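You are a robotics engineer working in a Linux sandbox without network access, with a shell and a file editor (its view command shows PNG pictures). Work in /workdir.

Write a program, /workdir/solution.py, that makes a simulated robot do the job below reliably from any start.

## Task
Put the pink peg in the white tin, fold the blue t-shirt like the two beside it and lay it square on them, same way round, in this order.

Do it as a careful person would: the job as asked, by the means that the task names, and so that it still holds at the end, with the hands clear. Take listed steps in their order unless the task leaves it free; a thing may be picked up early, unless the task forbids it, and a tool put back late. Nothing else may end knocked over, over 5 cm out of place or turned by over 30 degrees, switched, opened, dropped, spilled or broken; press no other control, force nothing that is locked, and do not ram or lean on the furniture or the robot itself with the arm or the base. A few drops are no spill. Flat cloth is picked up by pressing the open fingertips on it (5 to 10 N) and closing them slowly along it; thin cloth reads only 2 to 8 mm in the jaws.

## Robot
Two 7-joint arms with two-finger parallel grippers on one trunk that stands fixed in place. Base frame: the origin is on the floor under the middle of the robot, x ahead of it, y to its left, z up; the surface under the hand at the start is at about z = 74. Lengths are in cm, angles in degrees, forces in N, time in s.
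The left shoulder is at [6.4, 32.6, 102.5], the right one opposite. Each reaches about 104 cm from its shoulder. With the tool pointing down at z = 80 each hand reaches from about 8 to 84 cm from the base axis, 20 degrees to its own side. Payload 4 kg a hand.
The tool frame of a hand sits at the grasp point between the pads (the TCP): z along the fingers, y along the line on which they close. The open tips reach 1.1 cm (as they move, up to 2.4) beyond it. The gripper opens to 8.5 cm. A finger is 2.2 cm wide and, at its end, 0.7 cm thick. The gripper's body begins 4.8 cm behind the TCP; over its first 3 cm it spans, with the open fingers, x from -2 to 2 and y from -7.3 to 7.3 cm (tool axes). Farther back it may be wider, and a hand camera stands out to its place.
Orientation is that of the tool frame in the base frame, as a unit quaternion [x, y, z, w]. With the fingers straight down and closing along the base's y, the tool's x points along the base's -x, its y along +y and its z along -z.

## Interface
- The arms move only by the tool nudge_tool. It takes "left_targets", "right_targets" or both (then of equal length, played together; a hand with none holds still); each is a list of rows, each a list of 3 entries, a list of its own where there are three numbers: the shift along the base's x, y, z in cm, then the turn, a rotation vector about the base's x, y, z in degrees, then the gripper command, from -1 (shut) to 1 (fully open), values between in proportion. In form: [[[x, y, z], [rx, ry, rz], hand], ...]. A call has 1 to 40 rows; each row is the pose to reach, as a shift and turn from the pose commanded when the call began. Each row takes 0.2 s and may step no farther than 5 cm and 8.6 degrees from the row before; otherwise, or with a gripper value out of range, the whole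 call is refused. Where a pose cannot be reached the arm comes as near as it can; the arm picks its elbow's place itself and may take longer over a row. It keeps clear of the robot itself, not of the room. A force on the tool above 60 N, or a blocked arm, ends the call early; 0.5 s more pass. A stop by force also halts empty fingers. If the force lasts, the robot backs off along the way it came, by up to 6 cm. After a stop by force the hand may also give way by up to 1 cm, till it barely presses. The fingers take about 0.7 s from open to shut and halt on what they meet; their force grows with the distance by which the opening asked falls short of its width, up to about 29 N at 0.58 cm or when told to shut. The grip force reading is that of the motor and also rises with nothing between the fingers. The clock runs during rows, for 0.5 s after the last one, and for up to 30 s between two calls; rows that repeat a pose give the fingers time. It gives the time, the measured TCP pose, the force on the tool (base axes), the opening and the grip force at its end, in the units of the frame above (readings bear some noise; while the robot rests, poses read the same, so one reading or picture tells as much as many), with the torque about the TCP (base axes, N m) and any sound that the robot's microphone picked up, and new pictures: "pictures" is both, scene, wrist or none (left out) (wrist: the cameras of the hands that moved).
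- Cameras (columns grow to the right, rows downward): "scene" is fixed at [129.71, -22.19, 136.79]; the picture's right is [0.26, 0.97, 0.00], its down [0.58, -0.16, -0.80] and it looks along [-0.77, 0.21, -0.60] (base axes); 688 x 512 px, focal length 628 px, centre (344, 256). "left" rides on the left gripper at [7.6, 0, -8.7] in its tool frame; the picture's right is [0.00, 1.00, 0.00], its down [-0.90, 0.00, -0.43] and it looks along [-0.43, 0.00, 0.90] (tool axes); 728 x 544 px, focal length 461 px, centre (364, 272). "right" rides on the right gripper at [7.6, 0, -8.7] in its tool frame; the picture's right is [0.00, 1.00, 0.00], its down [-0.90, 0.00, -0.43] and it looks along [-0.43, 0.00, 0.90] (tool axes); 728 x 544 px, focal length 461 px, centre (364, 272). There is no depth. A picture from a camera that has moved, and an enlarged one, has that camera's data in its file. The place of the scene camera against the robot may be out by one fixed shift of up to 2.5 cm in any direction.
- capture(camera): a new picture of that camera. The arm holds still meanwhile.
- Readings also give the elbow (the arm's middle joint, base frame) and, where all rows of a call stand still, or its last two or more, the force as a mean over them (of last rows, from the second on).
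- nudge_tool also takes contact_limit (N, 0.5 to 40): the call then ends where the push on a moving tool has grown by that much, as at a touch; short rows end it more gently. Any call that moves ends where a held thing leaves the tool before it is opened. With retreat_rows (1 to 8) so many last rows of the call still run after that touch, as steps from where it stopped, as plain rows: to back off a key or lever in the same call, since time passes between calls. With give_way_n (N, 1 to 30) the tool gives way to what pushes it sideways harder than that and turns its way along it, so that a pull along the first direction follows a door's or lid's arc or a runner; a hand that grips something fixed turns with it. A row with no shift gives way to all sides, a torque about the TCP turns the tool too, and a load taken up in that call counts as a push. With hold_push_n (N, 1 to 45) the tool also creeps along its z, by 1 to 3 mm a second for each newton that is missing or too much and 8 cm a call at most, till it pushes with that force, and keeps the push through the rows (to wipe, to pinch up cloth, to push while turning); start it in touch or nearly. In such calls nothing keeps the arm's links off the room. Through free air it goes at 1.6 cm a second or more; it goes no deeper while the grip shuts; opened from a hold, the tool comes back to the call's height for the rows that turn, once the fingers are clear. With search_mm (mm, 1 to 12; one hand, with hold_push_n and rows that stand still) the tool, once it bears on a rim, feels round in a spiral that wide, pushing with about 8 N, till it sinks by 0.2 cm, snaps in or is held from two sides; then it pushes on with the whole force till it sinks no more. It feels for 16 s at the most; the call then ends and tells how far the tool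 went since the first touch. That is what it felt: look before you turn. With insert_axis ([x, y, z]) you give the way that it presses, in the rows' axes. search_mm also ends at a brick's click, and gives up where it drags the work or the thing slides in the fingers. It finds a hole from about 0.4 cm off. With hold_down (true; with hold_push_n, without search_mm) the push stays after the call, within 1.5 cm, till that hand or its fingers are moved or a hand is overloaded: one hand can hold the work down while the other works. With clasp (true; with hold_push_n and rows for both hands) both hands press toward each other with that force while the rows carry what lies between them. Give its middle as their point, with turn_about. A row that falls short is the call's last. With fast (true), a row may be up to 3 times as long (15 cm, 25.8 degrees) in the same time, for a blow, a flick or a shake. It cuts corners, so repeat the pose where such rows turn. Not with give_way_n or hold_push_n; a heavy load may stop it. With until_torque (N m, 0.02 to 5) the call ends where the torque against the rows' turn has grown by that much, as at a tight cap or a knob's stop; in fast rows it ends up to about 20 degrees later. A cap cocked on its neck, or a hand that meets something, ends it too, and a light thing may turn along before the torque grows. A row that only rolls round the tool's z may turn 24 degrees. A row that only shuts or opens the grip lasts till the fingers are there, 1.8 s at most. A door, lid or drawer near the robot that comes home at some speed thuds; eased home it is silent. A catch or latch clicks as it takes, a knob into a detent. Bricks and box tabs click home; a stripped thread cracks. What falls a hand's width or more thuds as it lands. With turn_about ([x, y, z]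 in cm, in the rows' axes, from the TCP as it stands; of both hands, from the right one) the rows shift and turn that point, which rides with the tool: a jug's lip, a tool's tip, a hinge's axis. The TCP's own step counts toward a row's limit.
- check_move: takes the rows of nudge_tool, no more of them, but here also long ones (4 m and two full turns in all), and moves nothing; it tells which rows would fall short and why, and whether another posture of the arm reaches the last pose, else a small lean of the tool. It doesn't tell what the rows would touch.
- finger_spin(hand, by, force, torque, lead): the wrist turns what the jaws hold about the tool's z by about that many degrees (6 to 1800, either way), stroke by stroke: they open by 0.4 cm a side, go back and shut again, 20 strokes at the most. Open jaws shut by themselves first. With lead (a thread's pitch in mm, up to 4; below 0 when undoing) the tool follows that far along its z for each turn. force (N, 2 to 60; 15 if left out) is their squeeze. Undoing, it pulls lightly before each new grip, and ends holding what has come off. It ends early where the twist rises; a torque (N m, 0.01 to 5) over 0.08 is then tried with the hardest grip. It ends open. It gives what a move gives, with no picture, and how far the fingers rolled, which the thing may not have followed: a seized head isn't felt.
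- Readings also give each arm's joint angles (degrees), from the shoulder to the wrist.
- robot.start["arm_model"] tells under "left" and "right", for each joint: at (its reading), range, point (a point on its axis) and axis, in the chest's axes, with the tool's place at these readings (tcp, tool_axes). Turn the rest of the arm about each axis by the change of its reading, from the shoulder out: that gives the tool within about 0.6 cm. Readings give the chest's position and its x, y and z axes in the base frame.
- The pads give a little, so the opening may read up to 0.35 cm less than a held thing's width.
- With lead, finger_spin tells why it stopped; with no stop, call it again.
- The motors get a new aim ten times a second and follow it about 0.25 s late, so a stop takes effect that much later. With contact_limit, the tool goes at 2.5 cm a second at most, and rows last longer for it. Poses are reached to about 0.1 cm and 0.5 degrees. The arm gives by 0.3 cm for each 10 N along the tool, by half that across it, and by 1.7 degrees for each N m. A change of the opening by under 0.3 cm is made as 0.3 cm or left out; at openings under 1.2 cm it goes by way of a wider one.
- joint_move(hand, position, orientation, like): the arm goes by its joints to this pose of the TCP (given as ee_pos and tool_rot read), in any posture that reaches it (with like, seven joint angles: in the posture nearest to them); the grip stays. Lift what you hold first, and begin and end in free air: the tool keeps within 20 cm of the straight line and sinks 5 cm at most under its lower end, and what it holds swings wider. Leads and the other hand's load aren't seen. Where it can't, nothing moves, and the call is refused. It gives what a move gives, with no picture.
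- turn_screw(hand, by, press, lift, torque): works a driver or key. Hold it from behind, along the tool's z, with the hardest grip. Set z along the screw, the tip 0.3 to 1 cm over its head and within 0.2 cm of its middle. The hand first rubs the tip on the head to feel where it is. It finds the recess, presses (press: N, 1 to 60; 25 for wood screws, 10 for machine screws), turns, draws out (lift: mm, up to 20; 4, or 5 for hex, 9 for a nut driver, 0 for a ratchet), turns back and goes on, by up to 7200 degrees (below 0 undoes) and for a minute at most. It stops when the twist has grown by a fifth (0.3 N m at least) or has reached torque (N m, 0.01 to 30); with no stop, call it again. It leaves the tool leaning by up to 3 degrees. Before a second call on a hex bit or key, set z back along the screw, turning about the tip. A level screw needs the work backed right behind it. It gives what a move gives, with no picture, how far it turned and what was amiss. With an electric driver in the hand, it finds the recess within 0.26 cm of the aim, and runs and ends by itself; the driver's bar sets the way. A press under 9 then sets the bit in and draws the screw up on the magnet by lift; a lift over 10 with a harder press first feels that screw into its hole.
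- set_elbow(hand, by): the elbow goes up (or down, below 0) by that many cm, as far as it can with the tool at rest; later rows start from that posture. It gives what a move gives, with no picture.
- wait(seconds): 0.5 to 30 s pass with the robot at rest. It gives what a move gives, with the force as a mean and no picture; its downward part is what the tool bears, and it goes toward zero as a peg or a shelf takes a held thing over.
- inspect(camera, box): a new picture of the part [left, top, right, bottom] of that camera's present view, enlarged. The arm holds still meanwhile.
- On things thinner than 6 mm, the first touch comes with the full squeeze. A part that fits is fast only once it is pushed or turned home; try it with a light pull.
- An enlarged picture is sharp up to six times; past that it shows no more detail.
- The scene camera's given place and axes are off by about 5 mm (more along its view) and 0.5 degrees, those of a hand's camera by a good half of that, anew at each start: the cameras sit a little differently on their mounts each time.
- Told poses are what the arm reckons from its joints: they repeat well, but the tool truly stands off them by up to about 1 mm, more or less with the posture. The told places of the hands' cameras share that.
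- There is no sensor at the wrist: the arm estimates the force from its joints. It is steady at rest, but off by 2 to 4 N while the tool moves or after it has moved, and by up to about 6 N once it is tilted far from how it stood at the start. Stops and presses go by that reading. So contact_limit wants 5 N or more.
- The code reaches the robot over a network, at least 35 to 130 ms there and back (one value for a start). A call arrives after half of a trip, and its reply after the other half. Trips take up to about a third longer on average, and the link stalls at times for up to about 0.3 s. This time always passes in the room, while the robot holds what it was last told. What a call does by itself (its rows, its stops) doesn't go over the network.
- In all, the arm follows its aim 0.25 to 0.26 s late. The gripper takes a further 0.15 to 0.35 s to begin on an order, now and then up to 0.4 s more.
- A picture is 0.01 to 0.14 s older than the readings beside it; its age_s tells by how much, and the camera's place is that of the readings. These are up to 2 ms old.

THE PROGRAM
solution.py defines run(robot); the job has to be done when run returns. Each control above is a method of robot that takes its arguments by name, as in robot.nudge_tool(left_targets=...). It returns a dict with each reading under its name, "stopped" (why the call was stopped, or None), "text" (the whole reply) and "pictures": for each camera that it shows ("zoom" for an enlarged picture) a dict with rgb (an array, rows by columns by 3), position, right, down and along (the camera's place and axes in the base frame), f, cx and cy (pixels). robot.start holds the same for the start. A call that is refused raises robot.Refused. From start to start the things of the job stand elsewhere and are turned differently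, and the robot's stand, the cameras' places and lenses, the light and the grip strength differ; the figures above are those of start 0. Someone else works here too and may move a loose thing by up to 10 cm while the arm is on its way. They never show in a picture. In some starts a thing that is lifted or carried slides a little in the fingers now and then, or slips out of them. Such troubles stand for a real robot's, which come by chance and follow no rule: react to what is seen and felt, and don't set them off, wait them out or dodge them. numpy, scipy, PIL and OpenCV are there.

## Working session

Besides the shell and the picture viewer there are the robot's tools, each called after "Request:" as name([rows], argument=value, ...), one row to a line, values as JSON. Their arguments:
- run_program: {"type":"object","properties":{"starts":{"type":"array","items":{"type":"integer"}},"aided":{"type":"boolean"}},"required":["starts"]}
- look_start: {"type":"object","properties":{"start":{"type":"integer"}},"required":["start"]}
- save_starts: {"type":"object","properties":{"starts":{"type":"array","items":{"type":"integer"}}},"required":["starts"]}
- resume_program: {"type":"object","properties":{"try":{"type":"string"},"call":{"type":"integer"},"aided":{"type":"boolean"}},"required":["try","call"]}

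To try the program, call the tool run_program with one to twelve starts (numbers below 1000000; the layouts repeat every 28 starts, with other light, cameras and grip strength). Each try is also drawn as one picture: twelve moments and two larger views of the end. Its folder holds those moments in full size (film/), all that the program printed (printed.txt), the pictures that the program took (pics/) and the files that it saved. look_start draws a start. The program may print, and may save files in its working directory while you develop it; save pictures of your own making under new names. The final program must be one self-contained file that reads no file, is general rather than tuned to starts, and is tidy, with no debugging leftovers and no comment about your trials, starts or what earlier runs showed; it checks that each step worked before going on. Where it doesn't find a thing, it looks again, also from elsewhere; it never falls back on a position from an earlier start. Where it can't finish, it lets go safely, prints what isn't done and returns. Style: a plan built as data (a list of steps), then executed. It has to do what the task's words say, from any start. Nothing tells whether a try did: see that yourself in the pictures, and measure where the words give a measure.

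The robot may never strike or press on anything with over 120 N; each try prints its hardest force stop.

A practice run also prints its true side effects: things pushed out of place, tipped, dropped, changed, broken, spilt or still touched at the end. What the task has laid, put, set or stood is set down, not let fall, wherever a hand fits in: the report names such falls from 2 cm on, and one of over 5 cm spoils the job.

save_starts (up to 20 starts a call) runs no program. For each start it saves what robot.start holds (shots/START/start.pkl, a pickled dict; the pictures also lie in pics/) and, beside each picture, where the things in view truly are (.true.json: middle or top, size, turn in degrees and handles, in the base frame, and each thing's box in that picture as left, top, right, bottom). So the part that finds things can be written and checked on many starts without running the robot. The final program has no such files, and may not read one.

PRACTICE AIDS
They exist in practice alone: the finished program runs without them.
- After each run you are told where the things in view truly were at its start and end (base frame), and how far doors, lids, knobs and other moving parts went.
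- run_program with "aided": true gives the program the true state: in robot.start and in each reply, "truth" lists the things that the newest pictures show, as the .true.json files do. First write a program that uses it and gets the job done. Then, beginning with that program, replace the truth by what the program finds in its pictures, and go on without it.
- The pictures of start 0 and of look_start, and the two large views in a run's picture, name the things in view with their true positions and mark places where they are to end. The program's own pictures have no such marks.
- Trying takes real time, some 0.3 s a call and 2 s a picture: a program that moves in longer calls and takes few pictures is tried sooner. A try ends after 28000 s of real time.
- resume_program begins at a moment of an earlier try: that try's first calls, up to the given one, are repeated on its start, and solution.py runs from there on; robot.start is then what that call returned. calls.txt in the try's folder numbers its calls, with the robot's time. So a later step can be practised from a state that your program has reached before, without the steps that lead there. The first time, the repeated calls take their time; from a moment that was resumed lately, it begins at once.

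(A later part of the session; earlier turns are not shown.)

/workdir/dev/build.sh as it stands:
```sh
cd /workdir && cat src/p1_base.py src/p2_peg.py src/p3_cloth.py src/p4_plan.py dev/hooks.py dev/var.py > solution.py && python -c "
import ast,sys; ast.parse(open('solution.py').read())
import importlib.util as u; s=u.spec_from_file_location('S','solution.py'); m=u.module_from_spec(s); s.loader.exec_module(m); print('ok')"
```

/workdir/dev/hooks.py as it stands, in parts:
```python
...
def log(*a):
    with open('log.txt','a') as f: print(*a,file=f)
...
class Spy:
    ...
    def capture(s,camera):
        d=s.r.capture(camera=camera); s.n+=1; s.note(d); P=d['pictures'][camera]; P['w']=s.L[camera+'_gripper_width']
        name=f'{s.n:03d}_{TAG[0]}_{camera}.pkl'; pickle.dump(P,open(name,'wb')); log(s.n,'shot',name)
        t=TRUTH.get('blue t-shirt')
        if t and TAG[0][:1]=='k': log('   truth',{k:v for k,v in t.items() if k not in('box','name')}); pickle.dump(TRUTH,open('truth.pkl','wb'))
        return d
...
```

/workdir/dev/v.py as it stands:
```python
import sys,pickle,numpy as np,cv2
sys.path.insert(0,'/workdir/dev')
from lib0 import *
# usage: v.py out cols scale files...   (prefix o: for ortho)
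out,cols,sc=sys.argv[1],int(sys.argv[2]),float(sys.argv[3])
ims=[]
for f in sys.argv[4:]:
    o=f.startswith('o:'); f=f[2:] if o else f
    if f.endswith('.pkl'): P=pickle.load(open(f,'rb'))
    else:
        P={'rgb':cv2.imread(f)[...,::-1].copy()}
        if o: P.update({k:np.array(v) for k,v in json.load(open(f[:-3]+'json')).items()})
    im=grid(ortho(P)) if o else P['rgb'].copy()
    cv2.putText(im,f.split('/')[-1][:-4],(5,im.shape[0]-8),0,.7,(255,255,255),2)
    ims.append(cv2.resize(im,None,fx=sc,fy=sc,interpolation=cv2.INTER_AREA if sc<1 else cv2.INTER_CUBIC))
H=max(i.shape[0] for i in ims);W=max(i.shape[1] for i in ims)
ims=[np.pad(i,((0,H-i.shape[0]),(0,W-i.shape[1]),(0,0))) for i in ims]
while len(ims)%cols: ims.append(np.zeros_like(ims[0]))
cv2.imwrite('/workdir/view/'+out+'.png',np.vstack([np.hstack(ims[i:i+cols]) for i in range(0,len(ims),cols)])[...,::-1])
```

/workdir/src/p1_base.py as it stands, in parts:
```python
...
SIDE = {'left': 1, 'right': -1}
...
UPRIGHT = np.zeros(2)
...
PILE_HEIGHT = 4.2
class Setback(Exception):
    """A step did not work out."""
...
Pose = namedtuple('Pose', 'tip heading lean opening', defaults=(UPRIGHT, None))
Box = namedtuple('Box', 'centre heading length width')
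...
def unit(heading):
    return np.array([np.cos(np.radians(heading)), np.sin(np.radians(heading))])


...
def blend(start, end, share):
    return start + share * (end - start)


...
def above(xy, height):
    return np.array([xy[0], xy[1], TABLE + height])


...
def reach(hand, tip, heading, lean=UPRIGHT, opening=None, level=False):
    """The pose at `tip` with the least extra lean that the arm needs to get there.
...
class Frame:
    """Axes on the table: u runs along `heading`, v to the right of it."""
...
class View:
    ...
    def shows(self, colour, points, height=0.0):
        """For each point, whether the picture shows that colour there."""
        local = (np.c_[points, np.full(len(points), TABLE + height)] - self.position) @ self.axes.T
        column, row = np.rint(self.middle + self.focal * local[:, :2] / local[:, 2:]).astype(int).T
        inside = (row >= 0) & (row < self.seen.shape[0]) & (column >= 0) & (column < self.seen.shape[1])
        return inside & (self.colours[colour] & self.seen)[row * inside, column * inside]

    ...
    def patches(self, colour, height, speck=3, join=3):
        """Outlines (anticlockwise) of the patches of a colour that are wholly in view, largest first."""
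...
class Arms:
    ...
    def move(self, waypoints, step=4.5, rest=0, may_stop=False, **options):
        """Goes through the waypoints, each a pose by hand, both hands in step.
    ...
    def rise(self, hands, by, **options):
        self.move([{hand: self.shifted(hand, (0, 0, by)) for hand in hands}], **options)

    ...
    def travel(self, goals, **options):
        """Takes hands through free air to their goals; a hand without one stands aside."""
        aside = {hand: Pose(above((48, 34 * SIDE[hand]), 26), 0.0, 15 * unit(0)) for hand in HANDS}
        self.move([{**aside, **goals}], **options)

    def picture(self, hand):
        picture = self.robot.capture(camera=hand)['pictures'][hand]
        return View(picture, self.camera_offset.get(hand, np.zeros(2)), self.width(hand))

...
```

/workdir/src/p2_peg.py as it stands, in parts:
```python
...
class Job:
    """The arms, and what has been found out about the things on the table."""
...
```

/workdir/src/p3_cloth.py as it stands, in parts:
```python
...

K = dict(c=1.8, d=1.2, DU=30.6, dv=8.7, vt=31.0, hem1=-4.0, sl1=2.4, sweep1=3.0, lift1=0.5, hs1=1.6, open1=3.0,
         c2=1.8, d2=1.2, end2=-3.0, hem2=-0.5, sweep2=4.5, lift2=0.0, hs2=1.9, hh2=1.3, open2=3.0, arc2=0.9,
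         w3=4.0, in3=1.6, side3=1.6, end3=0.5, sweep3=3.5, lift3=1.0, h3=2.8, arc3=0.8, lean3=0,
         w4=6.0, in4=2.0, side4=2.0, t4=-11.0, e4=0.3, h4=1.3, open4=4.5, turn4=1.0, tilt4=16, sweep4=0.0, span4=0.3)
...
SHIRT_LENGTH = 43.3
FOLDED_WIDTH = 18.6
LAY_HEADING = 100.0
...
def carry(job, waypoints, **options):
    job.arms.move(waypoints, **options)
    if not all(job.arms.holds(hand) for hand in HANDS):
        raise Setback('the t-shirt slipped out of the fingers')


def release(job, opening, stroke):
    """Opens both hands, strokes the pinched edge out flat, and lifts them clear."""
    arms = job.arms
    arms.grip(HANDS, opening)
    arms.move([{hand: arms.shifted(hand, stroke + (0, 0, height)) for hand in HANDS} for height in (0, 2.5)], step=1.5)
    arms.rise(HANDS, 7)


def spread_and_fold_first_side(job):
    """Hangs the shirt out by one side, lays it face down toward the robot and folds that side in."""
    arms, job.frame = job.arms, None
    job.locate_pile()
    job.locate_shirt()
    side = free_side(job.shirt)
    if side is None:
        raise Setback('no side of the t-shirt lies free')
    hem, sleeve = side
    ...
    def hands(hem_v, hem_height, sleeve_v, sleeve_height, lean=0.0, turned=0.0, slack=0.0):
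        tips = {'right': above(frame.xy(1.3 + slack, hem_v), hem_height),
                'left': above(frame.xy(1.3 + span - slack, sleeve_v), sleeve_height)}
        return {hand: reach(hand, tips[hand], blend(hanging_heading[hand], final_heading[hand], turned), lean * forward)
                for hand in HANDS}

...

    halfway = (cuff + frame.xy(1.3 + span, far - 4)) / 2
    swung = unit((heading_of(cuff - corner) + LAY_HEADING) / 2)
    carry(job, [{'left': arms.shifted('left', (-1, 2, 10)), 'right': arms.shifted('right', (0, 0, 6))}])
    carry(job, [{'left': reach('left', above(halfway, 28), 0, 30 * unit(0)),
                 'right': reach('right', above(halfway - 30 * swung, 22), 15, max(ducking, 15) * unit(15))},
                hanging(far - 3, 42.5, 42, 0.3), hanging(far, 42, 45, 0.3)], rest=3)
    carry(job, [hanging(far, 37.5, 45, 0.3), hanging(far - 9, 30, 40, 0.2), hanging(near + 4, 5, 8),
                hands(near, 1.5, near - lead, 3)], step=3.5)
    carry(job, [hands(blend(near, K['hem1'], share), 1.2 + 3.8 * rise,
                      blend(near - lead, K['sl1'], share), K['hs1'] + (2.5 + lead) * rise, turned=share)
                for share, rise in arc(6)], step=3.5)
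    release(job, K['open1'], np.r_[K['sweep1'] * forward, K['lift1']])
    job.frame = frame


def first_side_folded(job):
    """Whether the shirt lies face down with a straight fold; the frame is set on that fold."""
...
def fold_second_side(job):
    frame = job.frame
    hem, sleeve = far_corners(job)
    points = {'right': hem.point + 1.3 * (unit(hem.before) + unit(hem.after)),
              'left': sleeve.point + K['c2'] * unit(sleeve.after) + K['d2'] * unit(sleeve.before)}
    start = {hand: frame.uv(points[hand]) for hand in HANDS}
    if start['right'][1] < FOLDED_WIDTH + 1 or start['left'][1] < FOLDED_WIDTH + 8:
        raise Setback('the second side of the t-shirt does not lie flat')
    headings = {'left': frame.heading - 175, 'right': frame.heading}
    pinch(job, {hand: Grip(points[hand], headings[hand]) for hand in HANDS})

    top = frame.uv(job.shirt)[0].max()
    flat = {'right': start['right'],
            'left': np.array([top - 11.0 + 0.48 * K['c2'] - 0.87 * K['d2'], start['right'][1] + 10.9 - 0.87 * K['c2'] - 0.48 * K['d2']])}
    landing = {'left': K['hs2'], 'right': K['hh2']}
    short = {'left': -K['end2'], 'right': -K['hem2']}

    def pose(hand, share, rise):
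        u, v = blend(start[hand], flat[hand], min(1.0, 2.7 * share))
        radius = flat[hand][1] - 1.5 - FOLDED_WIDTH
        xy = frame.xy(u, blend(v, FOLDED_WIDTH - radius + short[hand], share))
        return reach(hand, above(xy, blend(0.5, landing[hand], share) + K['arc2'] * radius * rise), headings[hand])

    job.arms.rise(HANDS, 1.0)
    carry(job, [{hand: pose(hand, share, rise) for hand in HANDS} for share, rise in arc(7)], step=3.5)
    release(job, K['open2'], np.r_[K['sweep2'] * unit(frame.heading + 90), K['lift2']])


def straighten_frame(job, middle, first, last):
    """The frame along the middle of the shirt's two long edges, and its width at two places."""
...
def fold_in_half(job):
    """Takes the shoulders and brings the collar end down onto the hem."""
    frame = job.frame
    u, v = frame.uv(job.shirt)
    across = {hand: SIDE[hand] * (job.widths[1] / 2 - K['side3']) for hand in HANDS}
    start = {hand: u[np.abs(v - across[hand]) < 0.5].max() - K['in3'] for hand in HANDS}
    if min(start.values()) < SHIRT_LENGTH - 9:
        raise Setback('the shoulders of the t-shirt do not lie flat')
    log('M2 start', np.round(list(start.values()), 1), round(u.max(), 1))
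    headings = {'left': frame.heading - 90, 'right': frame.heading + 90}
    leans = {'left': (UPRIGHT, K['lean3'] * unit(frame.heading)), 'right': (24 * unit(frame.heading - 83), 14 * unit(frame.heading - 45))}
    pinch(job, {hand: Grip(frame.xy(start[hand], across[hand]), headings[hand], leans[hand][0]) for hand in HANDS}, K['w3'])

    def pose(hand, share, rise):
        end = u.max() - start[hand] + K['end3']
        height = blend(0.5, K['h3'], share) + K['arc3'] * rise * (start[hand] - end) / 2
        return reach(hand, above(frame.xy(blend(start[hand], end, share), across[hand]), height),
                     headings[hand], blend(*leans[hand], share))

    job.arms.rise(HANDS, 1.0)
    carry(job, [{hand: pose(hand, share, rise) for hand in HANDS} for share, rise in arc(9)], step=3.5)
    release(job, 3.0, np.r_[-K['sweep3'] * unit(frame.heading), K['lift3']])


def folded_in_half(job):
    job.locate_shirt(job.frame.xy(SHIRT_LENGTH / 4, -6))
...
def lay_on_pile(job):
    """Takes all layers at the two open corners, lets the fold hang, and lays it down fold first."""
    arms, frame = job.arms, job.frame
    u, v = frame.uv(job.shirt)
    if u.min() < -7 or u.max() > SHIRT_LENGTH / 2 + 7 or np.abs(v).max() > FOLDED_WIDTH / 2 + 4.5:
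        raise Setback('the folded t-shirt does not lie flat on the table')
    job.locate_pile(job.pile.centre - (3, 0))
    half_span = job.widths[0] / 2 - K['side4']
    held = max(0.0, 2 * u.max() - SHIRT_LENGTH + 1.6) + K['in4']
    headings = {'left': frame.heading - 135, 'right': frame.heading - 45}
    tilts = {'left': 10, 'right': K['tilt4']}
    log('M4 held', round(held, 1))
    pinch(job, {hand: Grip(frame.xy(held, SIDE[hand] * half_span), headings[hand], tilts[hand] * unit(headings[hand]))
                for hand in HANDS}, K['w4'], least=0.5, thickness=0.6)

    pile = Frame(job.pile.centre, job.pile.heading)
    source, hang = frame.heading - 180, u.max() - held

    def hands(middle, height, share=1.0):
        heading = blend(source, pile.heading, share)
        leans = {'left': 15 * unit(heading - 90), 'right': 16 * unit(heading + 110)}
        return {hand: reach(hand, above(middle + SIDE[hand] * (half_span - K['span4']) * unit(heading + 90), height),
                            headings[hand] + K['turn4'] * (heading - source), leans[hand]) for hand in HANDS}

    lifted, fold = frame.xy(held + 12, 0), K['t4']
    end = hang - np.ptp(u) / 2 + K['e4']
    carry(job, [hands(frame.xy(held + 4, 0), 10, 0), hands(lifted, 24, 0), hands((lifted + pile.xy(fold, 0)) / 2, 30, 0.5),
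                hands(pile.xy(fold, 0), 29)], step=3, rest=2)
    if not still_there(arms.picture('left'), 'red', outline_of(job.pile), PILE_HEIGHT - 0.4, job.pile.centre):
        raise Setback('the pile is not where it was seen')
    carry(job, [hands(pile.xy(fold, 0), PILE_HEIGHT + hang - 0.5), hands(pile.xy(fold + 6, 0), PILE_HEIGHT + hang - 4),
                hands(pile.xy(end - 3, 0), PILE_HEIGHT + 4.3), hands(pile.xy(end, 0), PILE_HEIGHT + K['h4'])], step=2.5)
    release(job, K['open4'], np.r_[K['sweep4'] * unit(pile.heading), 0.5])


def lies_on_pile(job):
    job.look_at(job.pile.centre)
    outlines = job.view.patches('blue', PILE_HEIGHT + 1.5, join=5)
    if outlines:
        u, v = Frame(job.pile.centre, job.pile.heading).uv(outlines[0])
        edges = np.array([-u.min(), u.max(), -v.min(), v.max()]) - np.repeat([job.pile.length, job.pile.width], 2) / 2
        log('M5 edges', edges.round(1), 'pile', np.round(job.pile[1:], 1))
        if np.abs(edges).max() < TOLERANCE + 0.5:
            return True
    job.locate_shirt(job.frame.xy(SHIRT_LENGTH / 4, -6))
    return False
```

```bash
cd /workdir/runs/011_start22 && ls *.pkl; grep truth log.txt | cut -c1-200; grep -c STOP log.txt;  grep STOP log.txt | cut -c1-260; python /workdir/dev/v.py out 3 0.75 za_scene.pkl *_ka_left.pkl *_ka_right.pkl zb_scene.pkl *_kb_left.pkl
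```

```text
002_ka_left.pkl
020_ka_right.pkl
022_kb_left.pkl
truth.pkl
za_scene.pkl
zb_scene.pkl
   truth {'centre': [46.4, -27.9, 79.7], 'corners': [[37.4, -18.1, 78.8], [37.7, -37.5, 81.1], [55.1, -36.8, 79.3], [56.8, -19.3, 79.3]], 'top_z': 82.7, 'own_corners': [[53.7, -25.2, 79.2], [52.9, -29
   truth {'centre': [46.4, -27.9, 79.4], 'corners': [[37.3, -18.2, 78.7], [37.1, -37.7, 79.0], [57.2, -35.5, 78.6], [57.0, -18.7, 78.8]], 'top_z': 81.5, 'own_corners': [[54.3, -25.9, 78.9], [53.1, -29
   truth {'centre': [46.4, -27.9, 79.4], 'corners': [[37.3, -18.2, 78.7], [37.1, -37.7, 79.0], [57.2, -35.5, 78.6], [57.0, -18.7, 78.8]], 'top_z': 81.5, 'own_corners': [[54.3, -25.9, 78.9], [53.1, -29
3
11 mv t=241.8 |l [47.4,34.0,102.2] Fz=-0.2 w=8.35 j=[-60,18,-73,106,24,56,-22] |r [48.6,-27.7,81.9] Fz=3.5 w=2.94 j=[7,34,0,108,0,38,-6] STOP stopped in row 5 (right hand): the force on the tool changed by as much as was asked; the commanded pose now lies on t
14 mv t=247.6 |l [47.4,34.0,102.2] Fz=0.0 w=8.35 j=[-60,18,-73,106,24,56,-22] |r [38.7,-32.7,81.4] Fz=5.9 w=2.94 j=[1,26,1,127,-1,27,0] STOP stopped in row 5 (right hand): the force on the tool changed by as much as was asked; the commanded pose now lies on th
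17 mv t=253.5 |l [47.4,34.0,102.2] Fz=0.0 w=8.35 j=[-60,18,-73,106,24,56,-22] |r [38.7,-22.7,81.4] Fz=2.6 w=2.94 j=[16,27,-2,124,1,29,-18] STOP stopped in row 5 (right hand): the force on the tool changed by as much as was asked; the commanded pose now lies on
```

View /workdir/view/out.png

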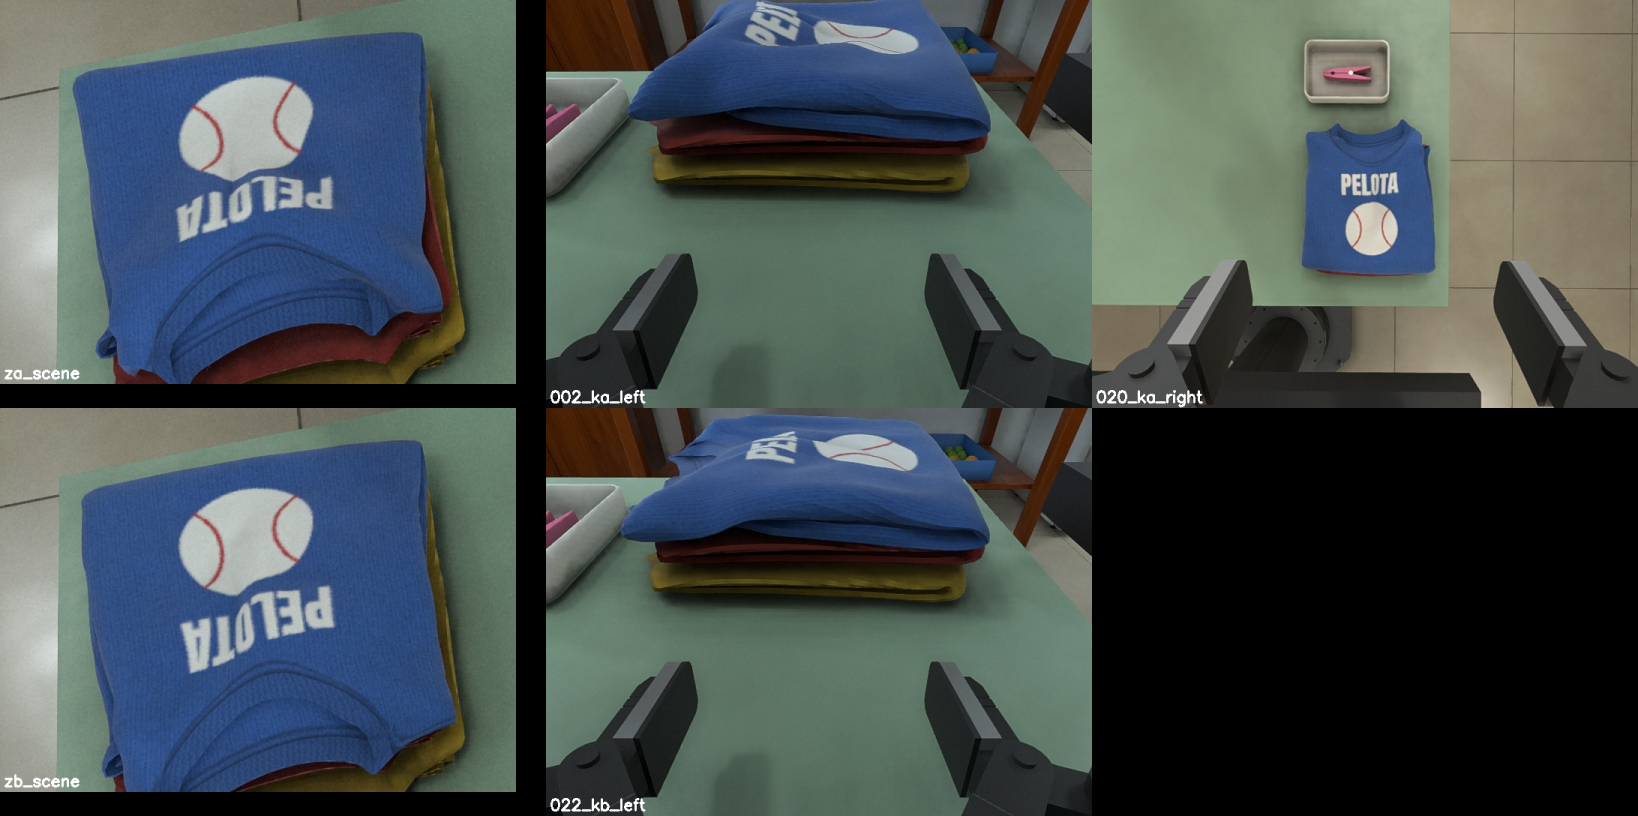

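```bash
cd /workdir && cat > dev/r1.py <<'EOF'
VAR={}
def views(job,tag):
    a=job.arms; c=job.pile.centre
    TAG[0]='k'+tag
    d=a.robot.r.inspect(camera='scene',box=scene_box(a,c)); pickle.dump(d['pictures']['zoom'],open(f'z{tag}_scene.pkl','wb'))
    lies_on_pile(job)
def scene_box(a,c):
    P=a.robot.r.capture(camera='scene')['pictures']['scene']
    d=np.r_[c,79]-P['position']; z=d@P['along']; u,v=P['cx']+P['f']*(d@P['right'])/z,P['cy']+P['f']*(d@P['down'])/z
    return [int(u-90),int(v-70),int(u+90),int(v+80)]
def pats(a,pts,base,h,w=3.0,up=5.5):
    W=[]
    for xy in pts:
        W+=[{'right':Pose(above(xy,base+z),0.,UPRIGHT,w)} for z in(up,h+1,h,h,up)]
    a.travel(W[0]); a.move(W,step=3)
def run(robot):
    job=Job(Spy(robot)); a=job.arms
    job.pile=Box(np.array([46.65,-27.7]),0.,21.7,17.8)
    pile=Frame(job.pile.centre,0)
    pats(a,[pile.xy(u,v) for u in(-1,-5,-8.5,2,5,8) for v in(0,-6,6)],4.2,1.3)
    views(job,'a')
    pats(a,[pile.xy(u,v) for u in(0,-3,-7,3.5,6.5) for v in(-3,3)],4.2,1.0)
    views(job,'b')
    for v in(0,-5.5,5.5):
      for e in(12,-13):
        W=[{'right':Pose(above(pile.xy(u,v),4.2+z),0.,UPRIGHT,2.5)} for u,z in((0,6),(0,2.0),(e,1.6),(e,6))]
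        a.travel(W[0]); a.move(W,step=2)
    views(job,'c')
EOF
cat src/p1_base.py src/p2_peg.py src/p3_cloth.py src/p4_plan.py dev/hooks.py dev/r1.py > solution.py
```

```text
(no output)
```

Request:
resume_program(try="010_start22", call=108, aided=true)

```text
start 22: the program crashed; ended at 318 s after 34 calls; force stops 0; side effects: none; picture: runs/012_start22/film.png
truly, at the start (base frame, cm): pink peg middle [57.7, 34.3, 74.7], turned 83.0 degrees; pelota tin top [67.2, -24.5, 74.4], turned -90.0 degrees; blue t-shirt middle [48.8, 12.8, 75.0], its own corners (two of the hem, then the upper outer ends) [[39.7, 24.3, 74.2], [33.1, 2.7, 74.2], [58.7, -8.4, 74.3], [46.0, 30.7, 74.1]], the middle of its top edge [64.9, 17.3, 74.2], 58% lying open; folded red t-shirt middle [46.7, -27.9, 77.1], turned -91.0 degrees; folded yellow t-shirt middle [47.7, -27.7, 75.0], turned -94.0 degrees; white tin middle [67.2, -24.5, 75.5], turned -90.0 degrees; wing nut middle [49.5, 56.3, 75.2], turned -90.0 degrees; wing nut middle [44.0, 56.3, 75.2], turned -90.0 degrees; wing nut middle [38.5, 56.3, 75.2], turned -90.0 degrees; buffer middle [32.9, 56.7, 74.6], turned -90.0 degrees
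truly, at the end (base frame, cm): pink peg middle [67.0, -24.5, 75.1], turned 91.0 degrees; pelota tin top [67.2, -24.5, 74.4], turned -90.0 degrees; blue t-shirt middle [57.8, -27.5, 79.0], its own corners (two of the hem, then the upper outer ends) [[61.4, -26.5, 76.4], [60.0, -30.7, 76.0], [60.7, -22.5, 80.3], [61.0, -26.2, 78.6]], the middle of its top edge [61.2, -30.0, 74.2], 19% lying open; wing nut middle [49.5, 56.3, 75.2], turned -90.0 degrees; wing nut middle [44.0, 56.3, 75.2], turned -90.0 degrees; wing nut middle [38.5, 56.3, 75.2], turned -90.0 degrees; buffer middle [32.9, 56.7, 74.6], turned -90.0 degrees; buffer middle [27.7, 56.7, 74.6], turned -90.0 degrees; folded red t-shirt middle [46.7, -27.9, 77.1], turned -91.0 degrees; buffer middle [22.5, 56.7, 74.6], turned -90.0 degrees; folded yellow t-shirt middle [47.7, -27.7, 75.0], turned -94.0 degrees
Traceback (most recent call last):
  File "solution.py", line 996, in run
    views(job,'c')
    ~~~~~^^^^^^^^^
  File "solution.py", line 974, in views
    lies_on_pile(job)
    ~~~~~~~~~~~~^^^^^
  File "solution.py", line 882, in lies_on_pile
    job.locate_shirt(job.frame.xy(SHIRT_LENGTH / 4, -6))
                     ^^^^^^^^^^^^
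AttributeError: 'NoneType' object has no attribute 'xy'
```

```bash
cd /workdir/runs/012_start22; grep "truth\|^M" log.txt | sed 's/.own_corners.*lies_open//' | cut -c1-220; grep STOP log.txt | cut -c1-260; python /workdir/dev/v.py out 3 0.6 z?_scene.pkl *_k?_right.pkl
```

```text
   truth {'centre': [46.4, -27.9, 79.3], 'corners': [[37.3, -18.2, 78.7], [37.1, -37.7, 79.0], [57.7, -35.6, 78.7], [57.0, -18.8, 78.8]], 'top_z': 81.4, ': 0.27, 'neck': [57.1, -28.1, 78.3]}
M5 edges [-0.7  1.5  0.1  1.4] pile [ 0.  21.7 17.8]
   truth {'centre': [46.4, -27.9, 79.3], 'corners': [[37.3, -18.2, 78.7], [37.1, -37.7, 79.1], [57.9, -35.7, 78.6], [57.0, -18.6, 78.8]], 'top_z': 81.2, ': 0.27, 'neck': [57.3, -28.0, 78.3]}
M5 edges [-0.7  1.9  0.1  1.5] pile [ 0.  21.7 17.8]
   truth {'centre': [57.8, -27.5, 79.0], 'corners': [[50.2, -34.1, 81.8], [62.4, -37.6, 74.7], [64.5, -20.5, 79.0], [51.2, -16.3, 79.8]], 'top_z': 83.6, ': 0.19, 'neck': [61.2, -30.0, 74.2]}
M5 edges [-13.4   7.4   2.1   0.6] pile [ 0.  21.7 17.8]
```

View /workdir/view/out.png

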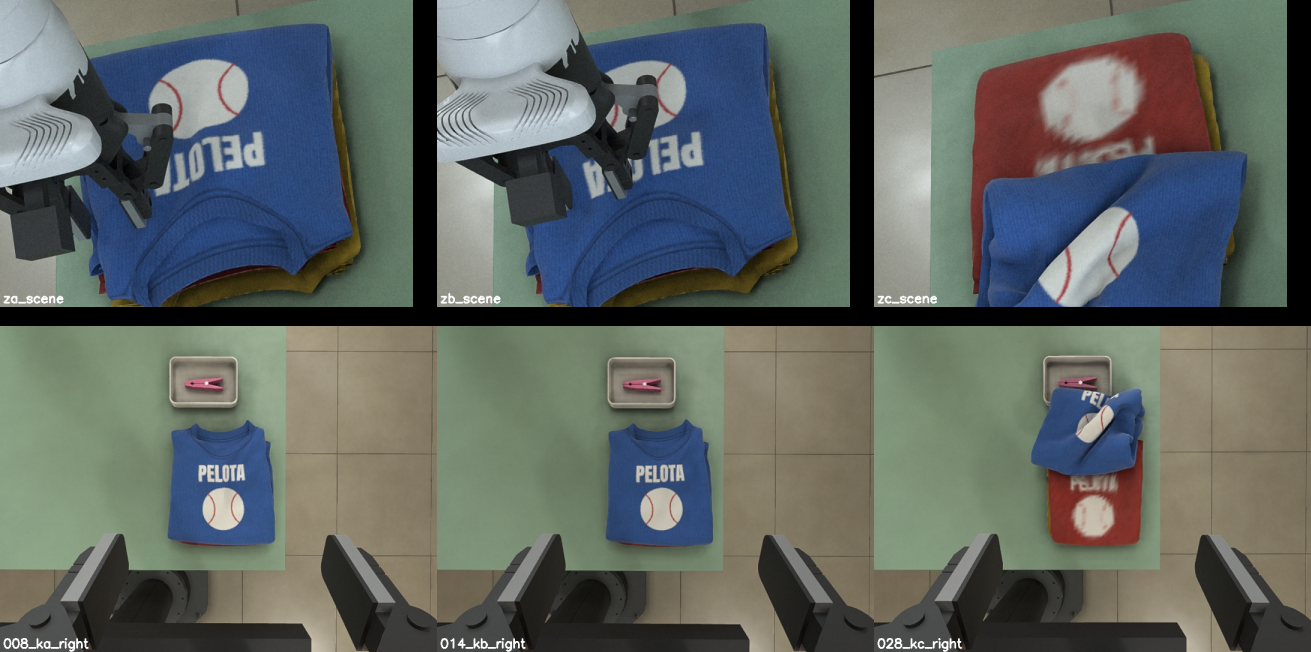

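```bash
cd /workdir && python - <<'EOF'
s=open('src/p3_cloth.py').read()
old=s[s.index("K = dict("):s.index("Grip = ")]
s=s.replace(old,'''K = dict(c=1.8, d=1.2, DU=30.6, dv=8.7, dl=7.0, vt=31.0, hem1=-3.4, sl1=2.6, sweep1=4.5, lift1=0.0, hs1=1.3, open1=3.0, arc1=11.0,
         c2=1.8, d2=1.2, end2=-3.0, hem2=-0.3, sweep2=4.5, lift2=0.0, hs2=1.9, hh2=1.3, open2=3.0, arc2=0.8,
         w3=4.0, in3=1.6, side3=1.6, end3=0.5, sweep3=3.5, lift3=1.0, h3=2.8, arc3=0.8, lean3=0,
         w4=5.5, in4=1.8, side4=1.8, t4=-12.0, e4=-0.6, h4=1.3, open4=4.5, tilt4=16, span4=0.3,
         pat1=0, pat2=0, pat3=0, hp=1.2)

''')
s=s.replace("FOLDED_WIDTH = 18.6","FOLDED_WIDTH = 18.1")
s=s.replace('''def spread_and_fold_first_side(job):''','''def pat(job, hand, points, heading, height):
    """Presses the cloth flat with the fingertips, one point after the other."""
    waypoints = [{hand: reach(hand, above(xy, height + lift), heading, opening=4.0, level=True)}
                 for xy in points for lift in (4.3, 1, 0, 0, 4.3)]
    job.arms.travel({hand: reach(hand, above(points[0], height + 9), heading, opening=4.0)})
    job.arms.move(waypoints, step=3)
    job.arms.rise([hand], 5)


def spread_and_fold_first_side(job):''')
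s=s.replace("hands(near, 1.5, near - lead, 3)], step=3.5)","hands(near, 1.5, near - K['dl'], 3)], step=3.5)")
s=s.replace("blend(near - lead, K['sl1'], share), K['hs1'] + (2.5 + lead) * rise, turned=share)","blend(near - K['dl'], K['sl1'], share), K['hs1'] + K['arc1'] * rise, turned=share)")
s=s.replace('''    job.frame = frame


def first_side_folded''','''    if K['pat1']:
        pat(job, 'left', [frame.xy(u, v) for v in (-5, -1.5, 2) for u in (29,)], LAY_HEADING - 90, 0.7)
    job.frame = frame


def first_side_folded''')
s=s.replace('''K['lift2']])
''','''K['lift2']])
    if K['pat2']:
        pat(job, 'left', [frame.xy(u, v) for v in (14, 11, 8, 5) for u in (29,)], frame.heading - 90, 1.0)
''')
s=s.replace('''K['lift3']])
''','''K['lift3']])
    if K['pat3']:
        pat(job, 'right', [frame.xy(u, v) for u in (17, 10, 3) for v in (-4.5, 4.5)], frame.heading, 1.2)
''')
s=s.replace('''    held = max(0.0, 2 * u.max() - SHIRT_LENGTH + 1.6) + K['in4']
''','''    shoulders = max(u[side * v > 3].min() for side in SIDE.values()) + 1.2
    held = max(0.0, shoulders, 2 * u.max() - SHIRT_LENGTH + 1.2) + K['in4']
''')
s=s.replace("headings[hand] + K['turn4'] * (heading - source), leans[hand])","min(headings[hand] + heading - source, 143), leans[hand])")
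s=s.replace('''    carry(job, [hands(frame.xy(held + 4, 0), 10, 0), hands(lifted, 24, 0), hands((lifted + pile.xy(fold, 0)) / 2, 30, 0.5),
                hands(pile.xy(fold, 0), 29)], step=3, rest=2)
''','''    carry(job, [hands(frame.xy(held + 4, 0), 10, 0), hands(lifted, 24, 0)], step=3, rest=1)
    behind = np.array([frame.xy(a, b) for a in np.arange(3.0, 7.1) for b in np.arange(-6.0, 6.1)])
    view = arms.picture('left')
    log('M4 behind', view.shows('blue', behind).sum(), view.shows('table', behind).sum())
    if view.shows('blue', behind).sum() > 100:
        raise Setback('the hem of the t-shirt stayed on the table')
    carry(job, [hands((lifted + pile.xy(fold, 0)) / 2, 30, 0.5), hands(pile.xy(fold, 0), 29)], step=3, rest=2)
''')
s=s.replace('''    release(job, K['open4'], np.r_[K['sweep4'] * unit(pile.heading), 0.5])
''','''    release(job, K['open4'], np.array([0, 0, 0.5]))
    pat(job, 'right', [pile.xy(a, b) for a in (-8, -4, 0, 4, 7.5) for b in (-4.3, 4.3)], pile.heading, PILE_HEIGHT + K['hp'])
''')
s=s.replace("job.view.patches('blue', PILE_HEIGHT + 1.5, join=5)","job.view.patches('blue', PILE_HEIGHT + 1.0, join=5)")
open('src/p3_cloth.py','w').write(s)
EOF
cat > dev/var.py <<'EOF'
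VAR={
 0:{}, 15:{}, 21:{}, 10:{},
 4:dict(arc1=9,arc2=.7), 9:dict(arc1=9,arc2=.7,w4=5,in4=1.5,side4=1.6),
 25:dict(pat1=1,pat2=1), 23:dict(pat2=1,pat3=1), 
 16:dict(pat1=1,pat2=1,pat3=1,hp=1.0), 27:dict(arc2=.9,hs2=1.5,span4=0,w4=5,in4=1.5,side4=1.6),
 5:dict(t4=-11.3,e4=-0.6,open4=3.0,h4=1.0), 20:dict(c=1.4,c2=1.4,dv=9,DU=30.4,dl=7.3,sl1=2.9,w3=3.5,in3=1.3),
}
EOF
sh dev/build.sh
```

```text
ok
```

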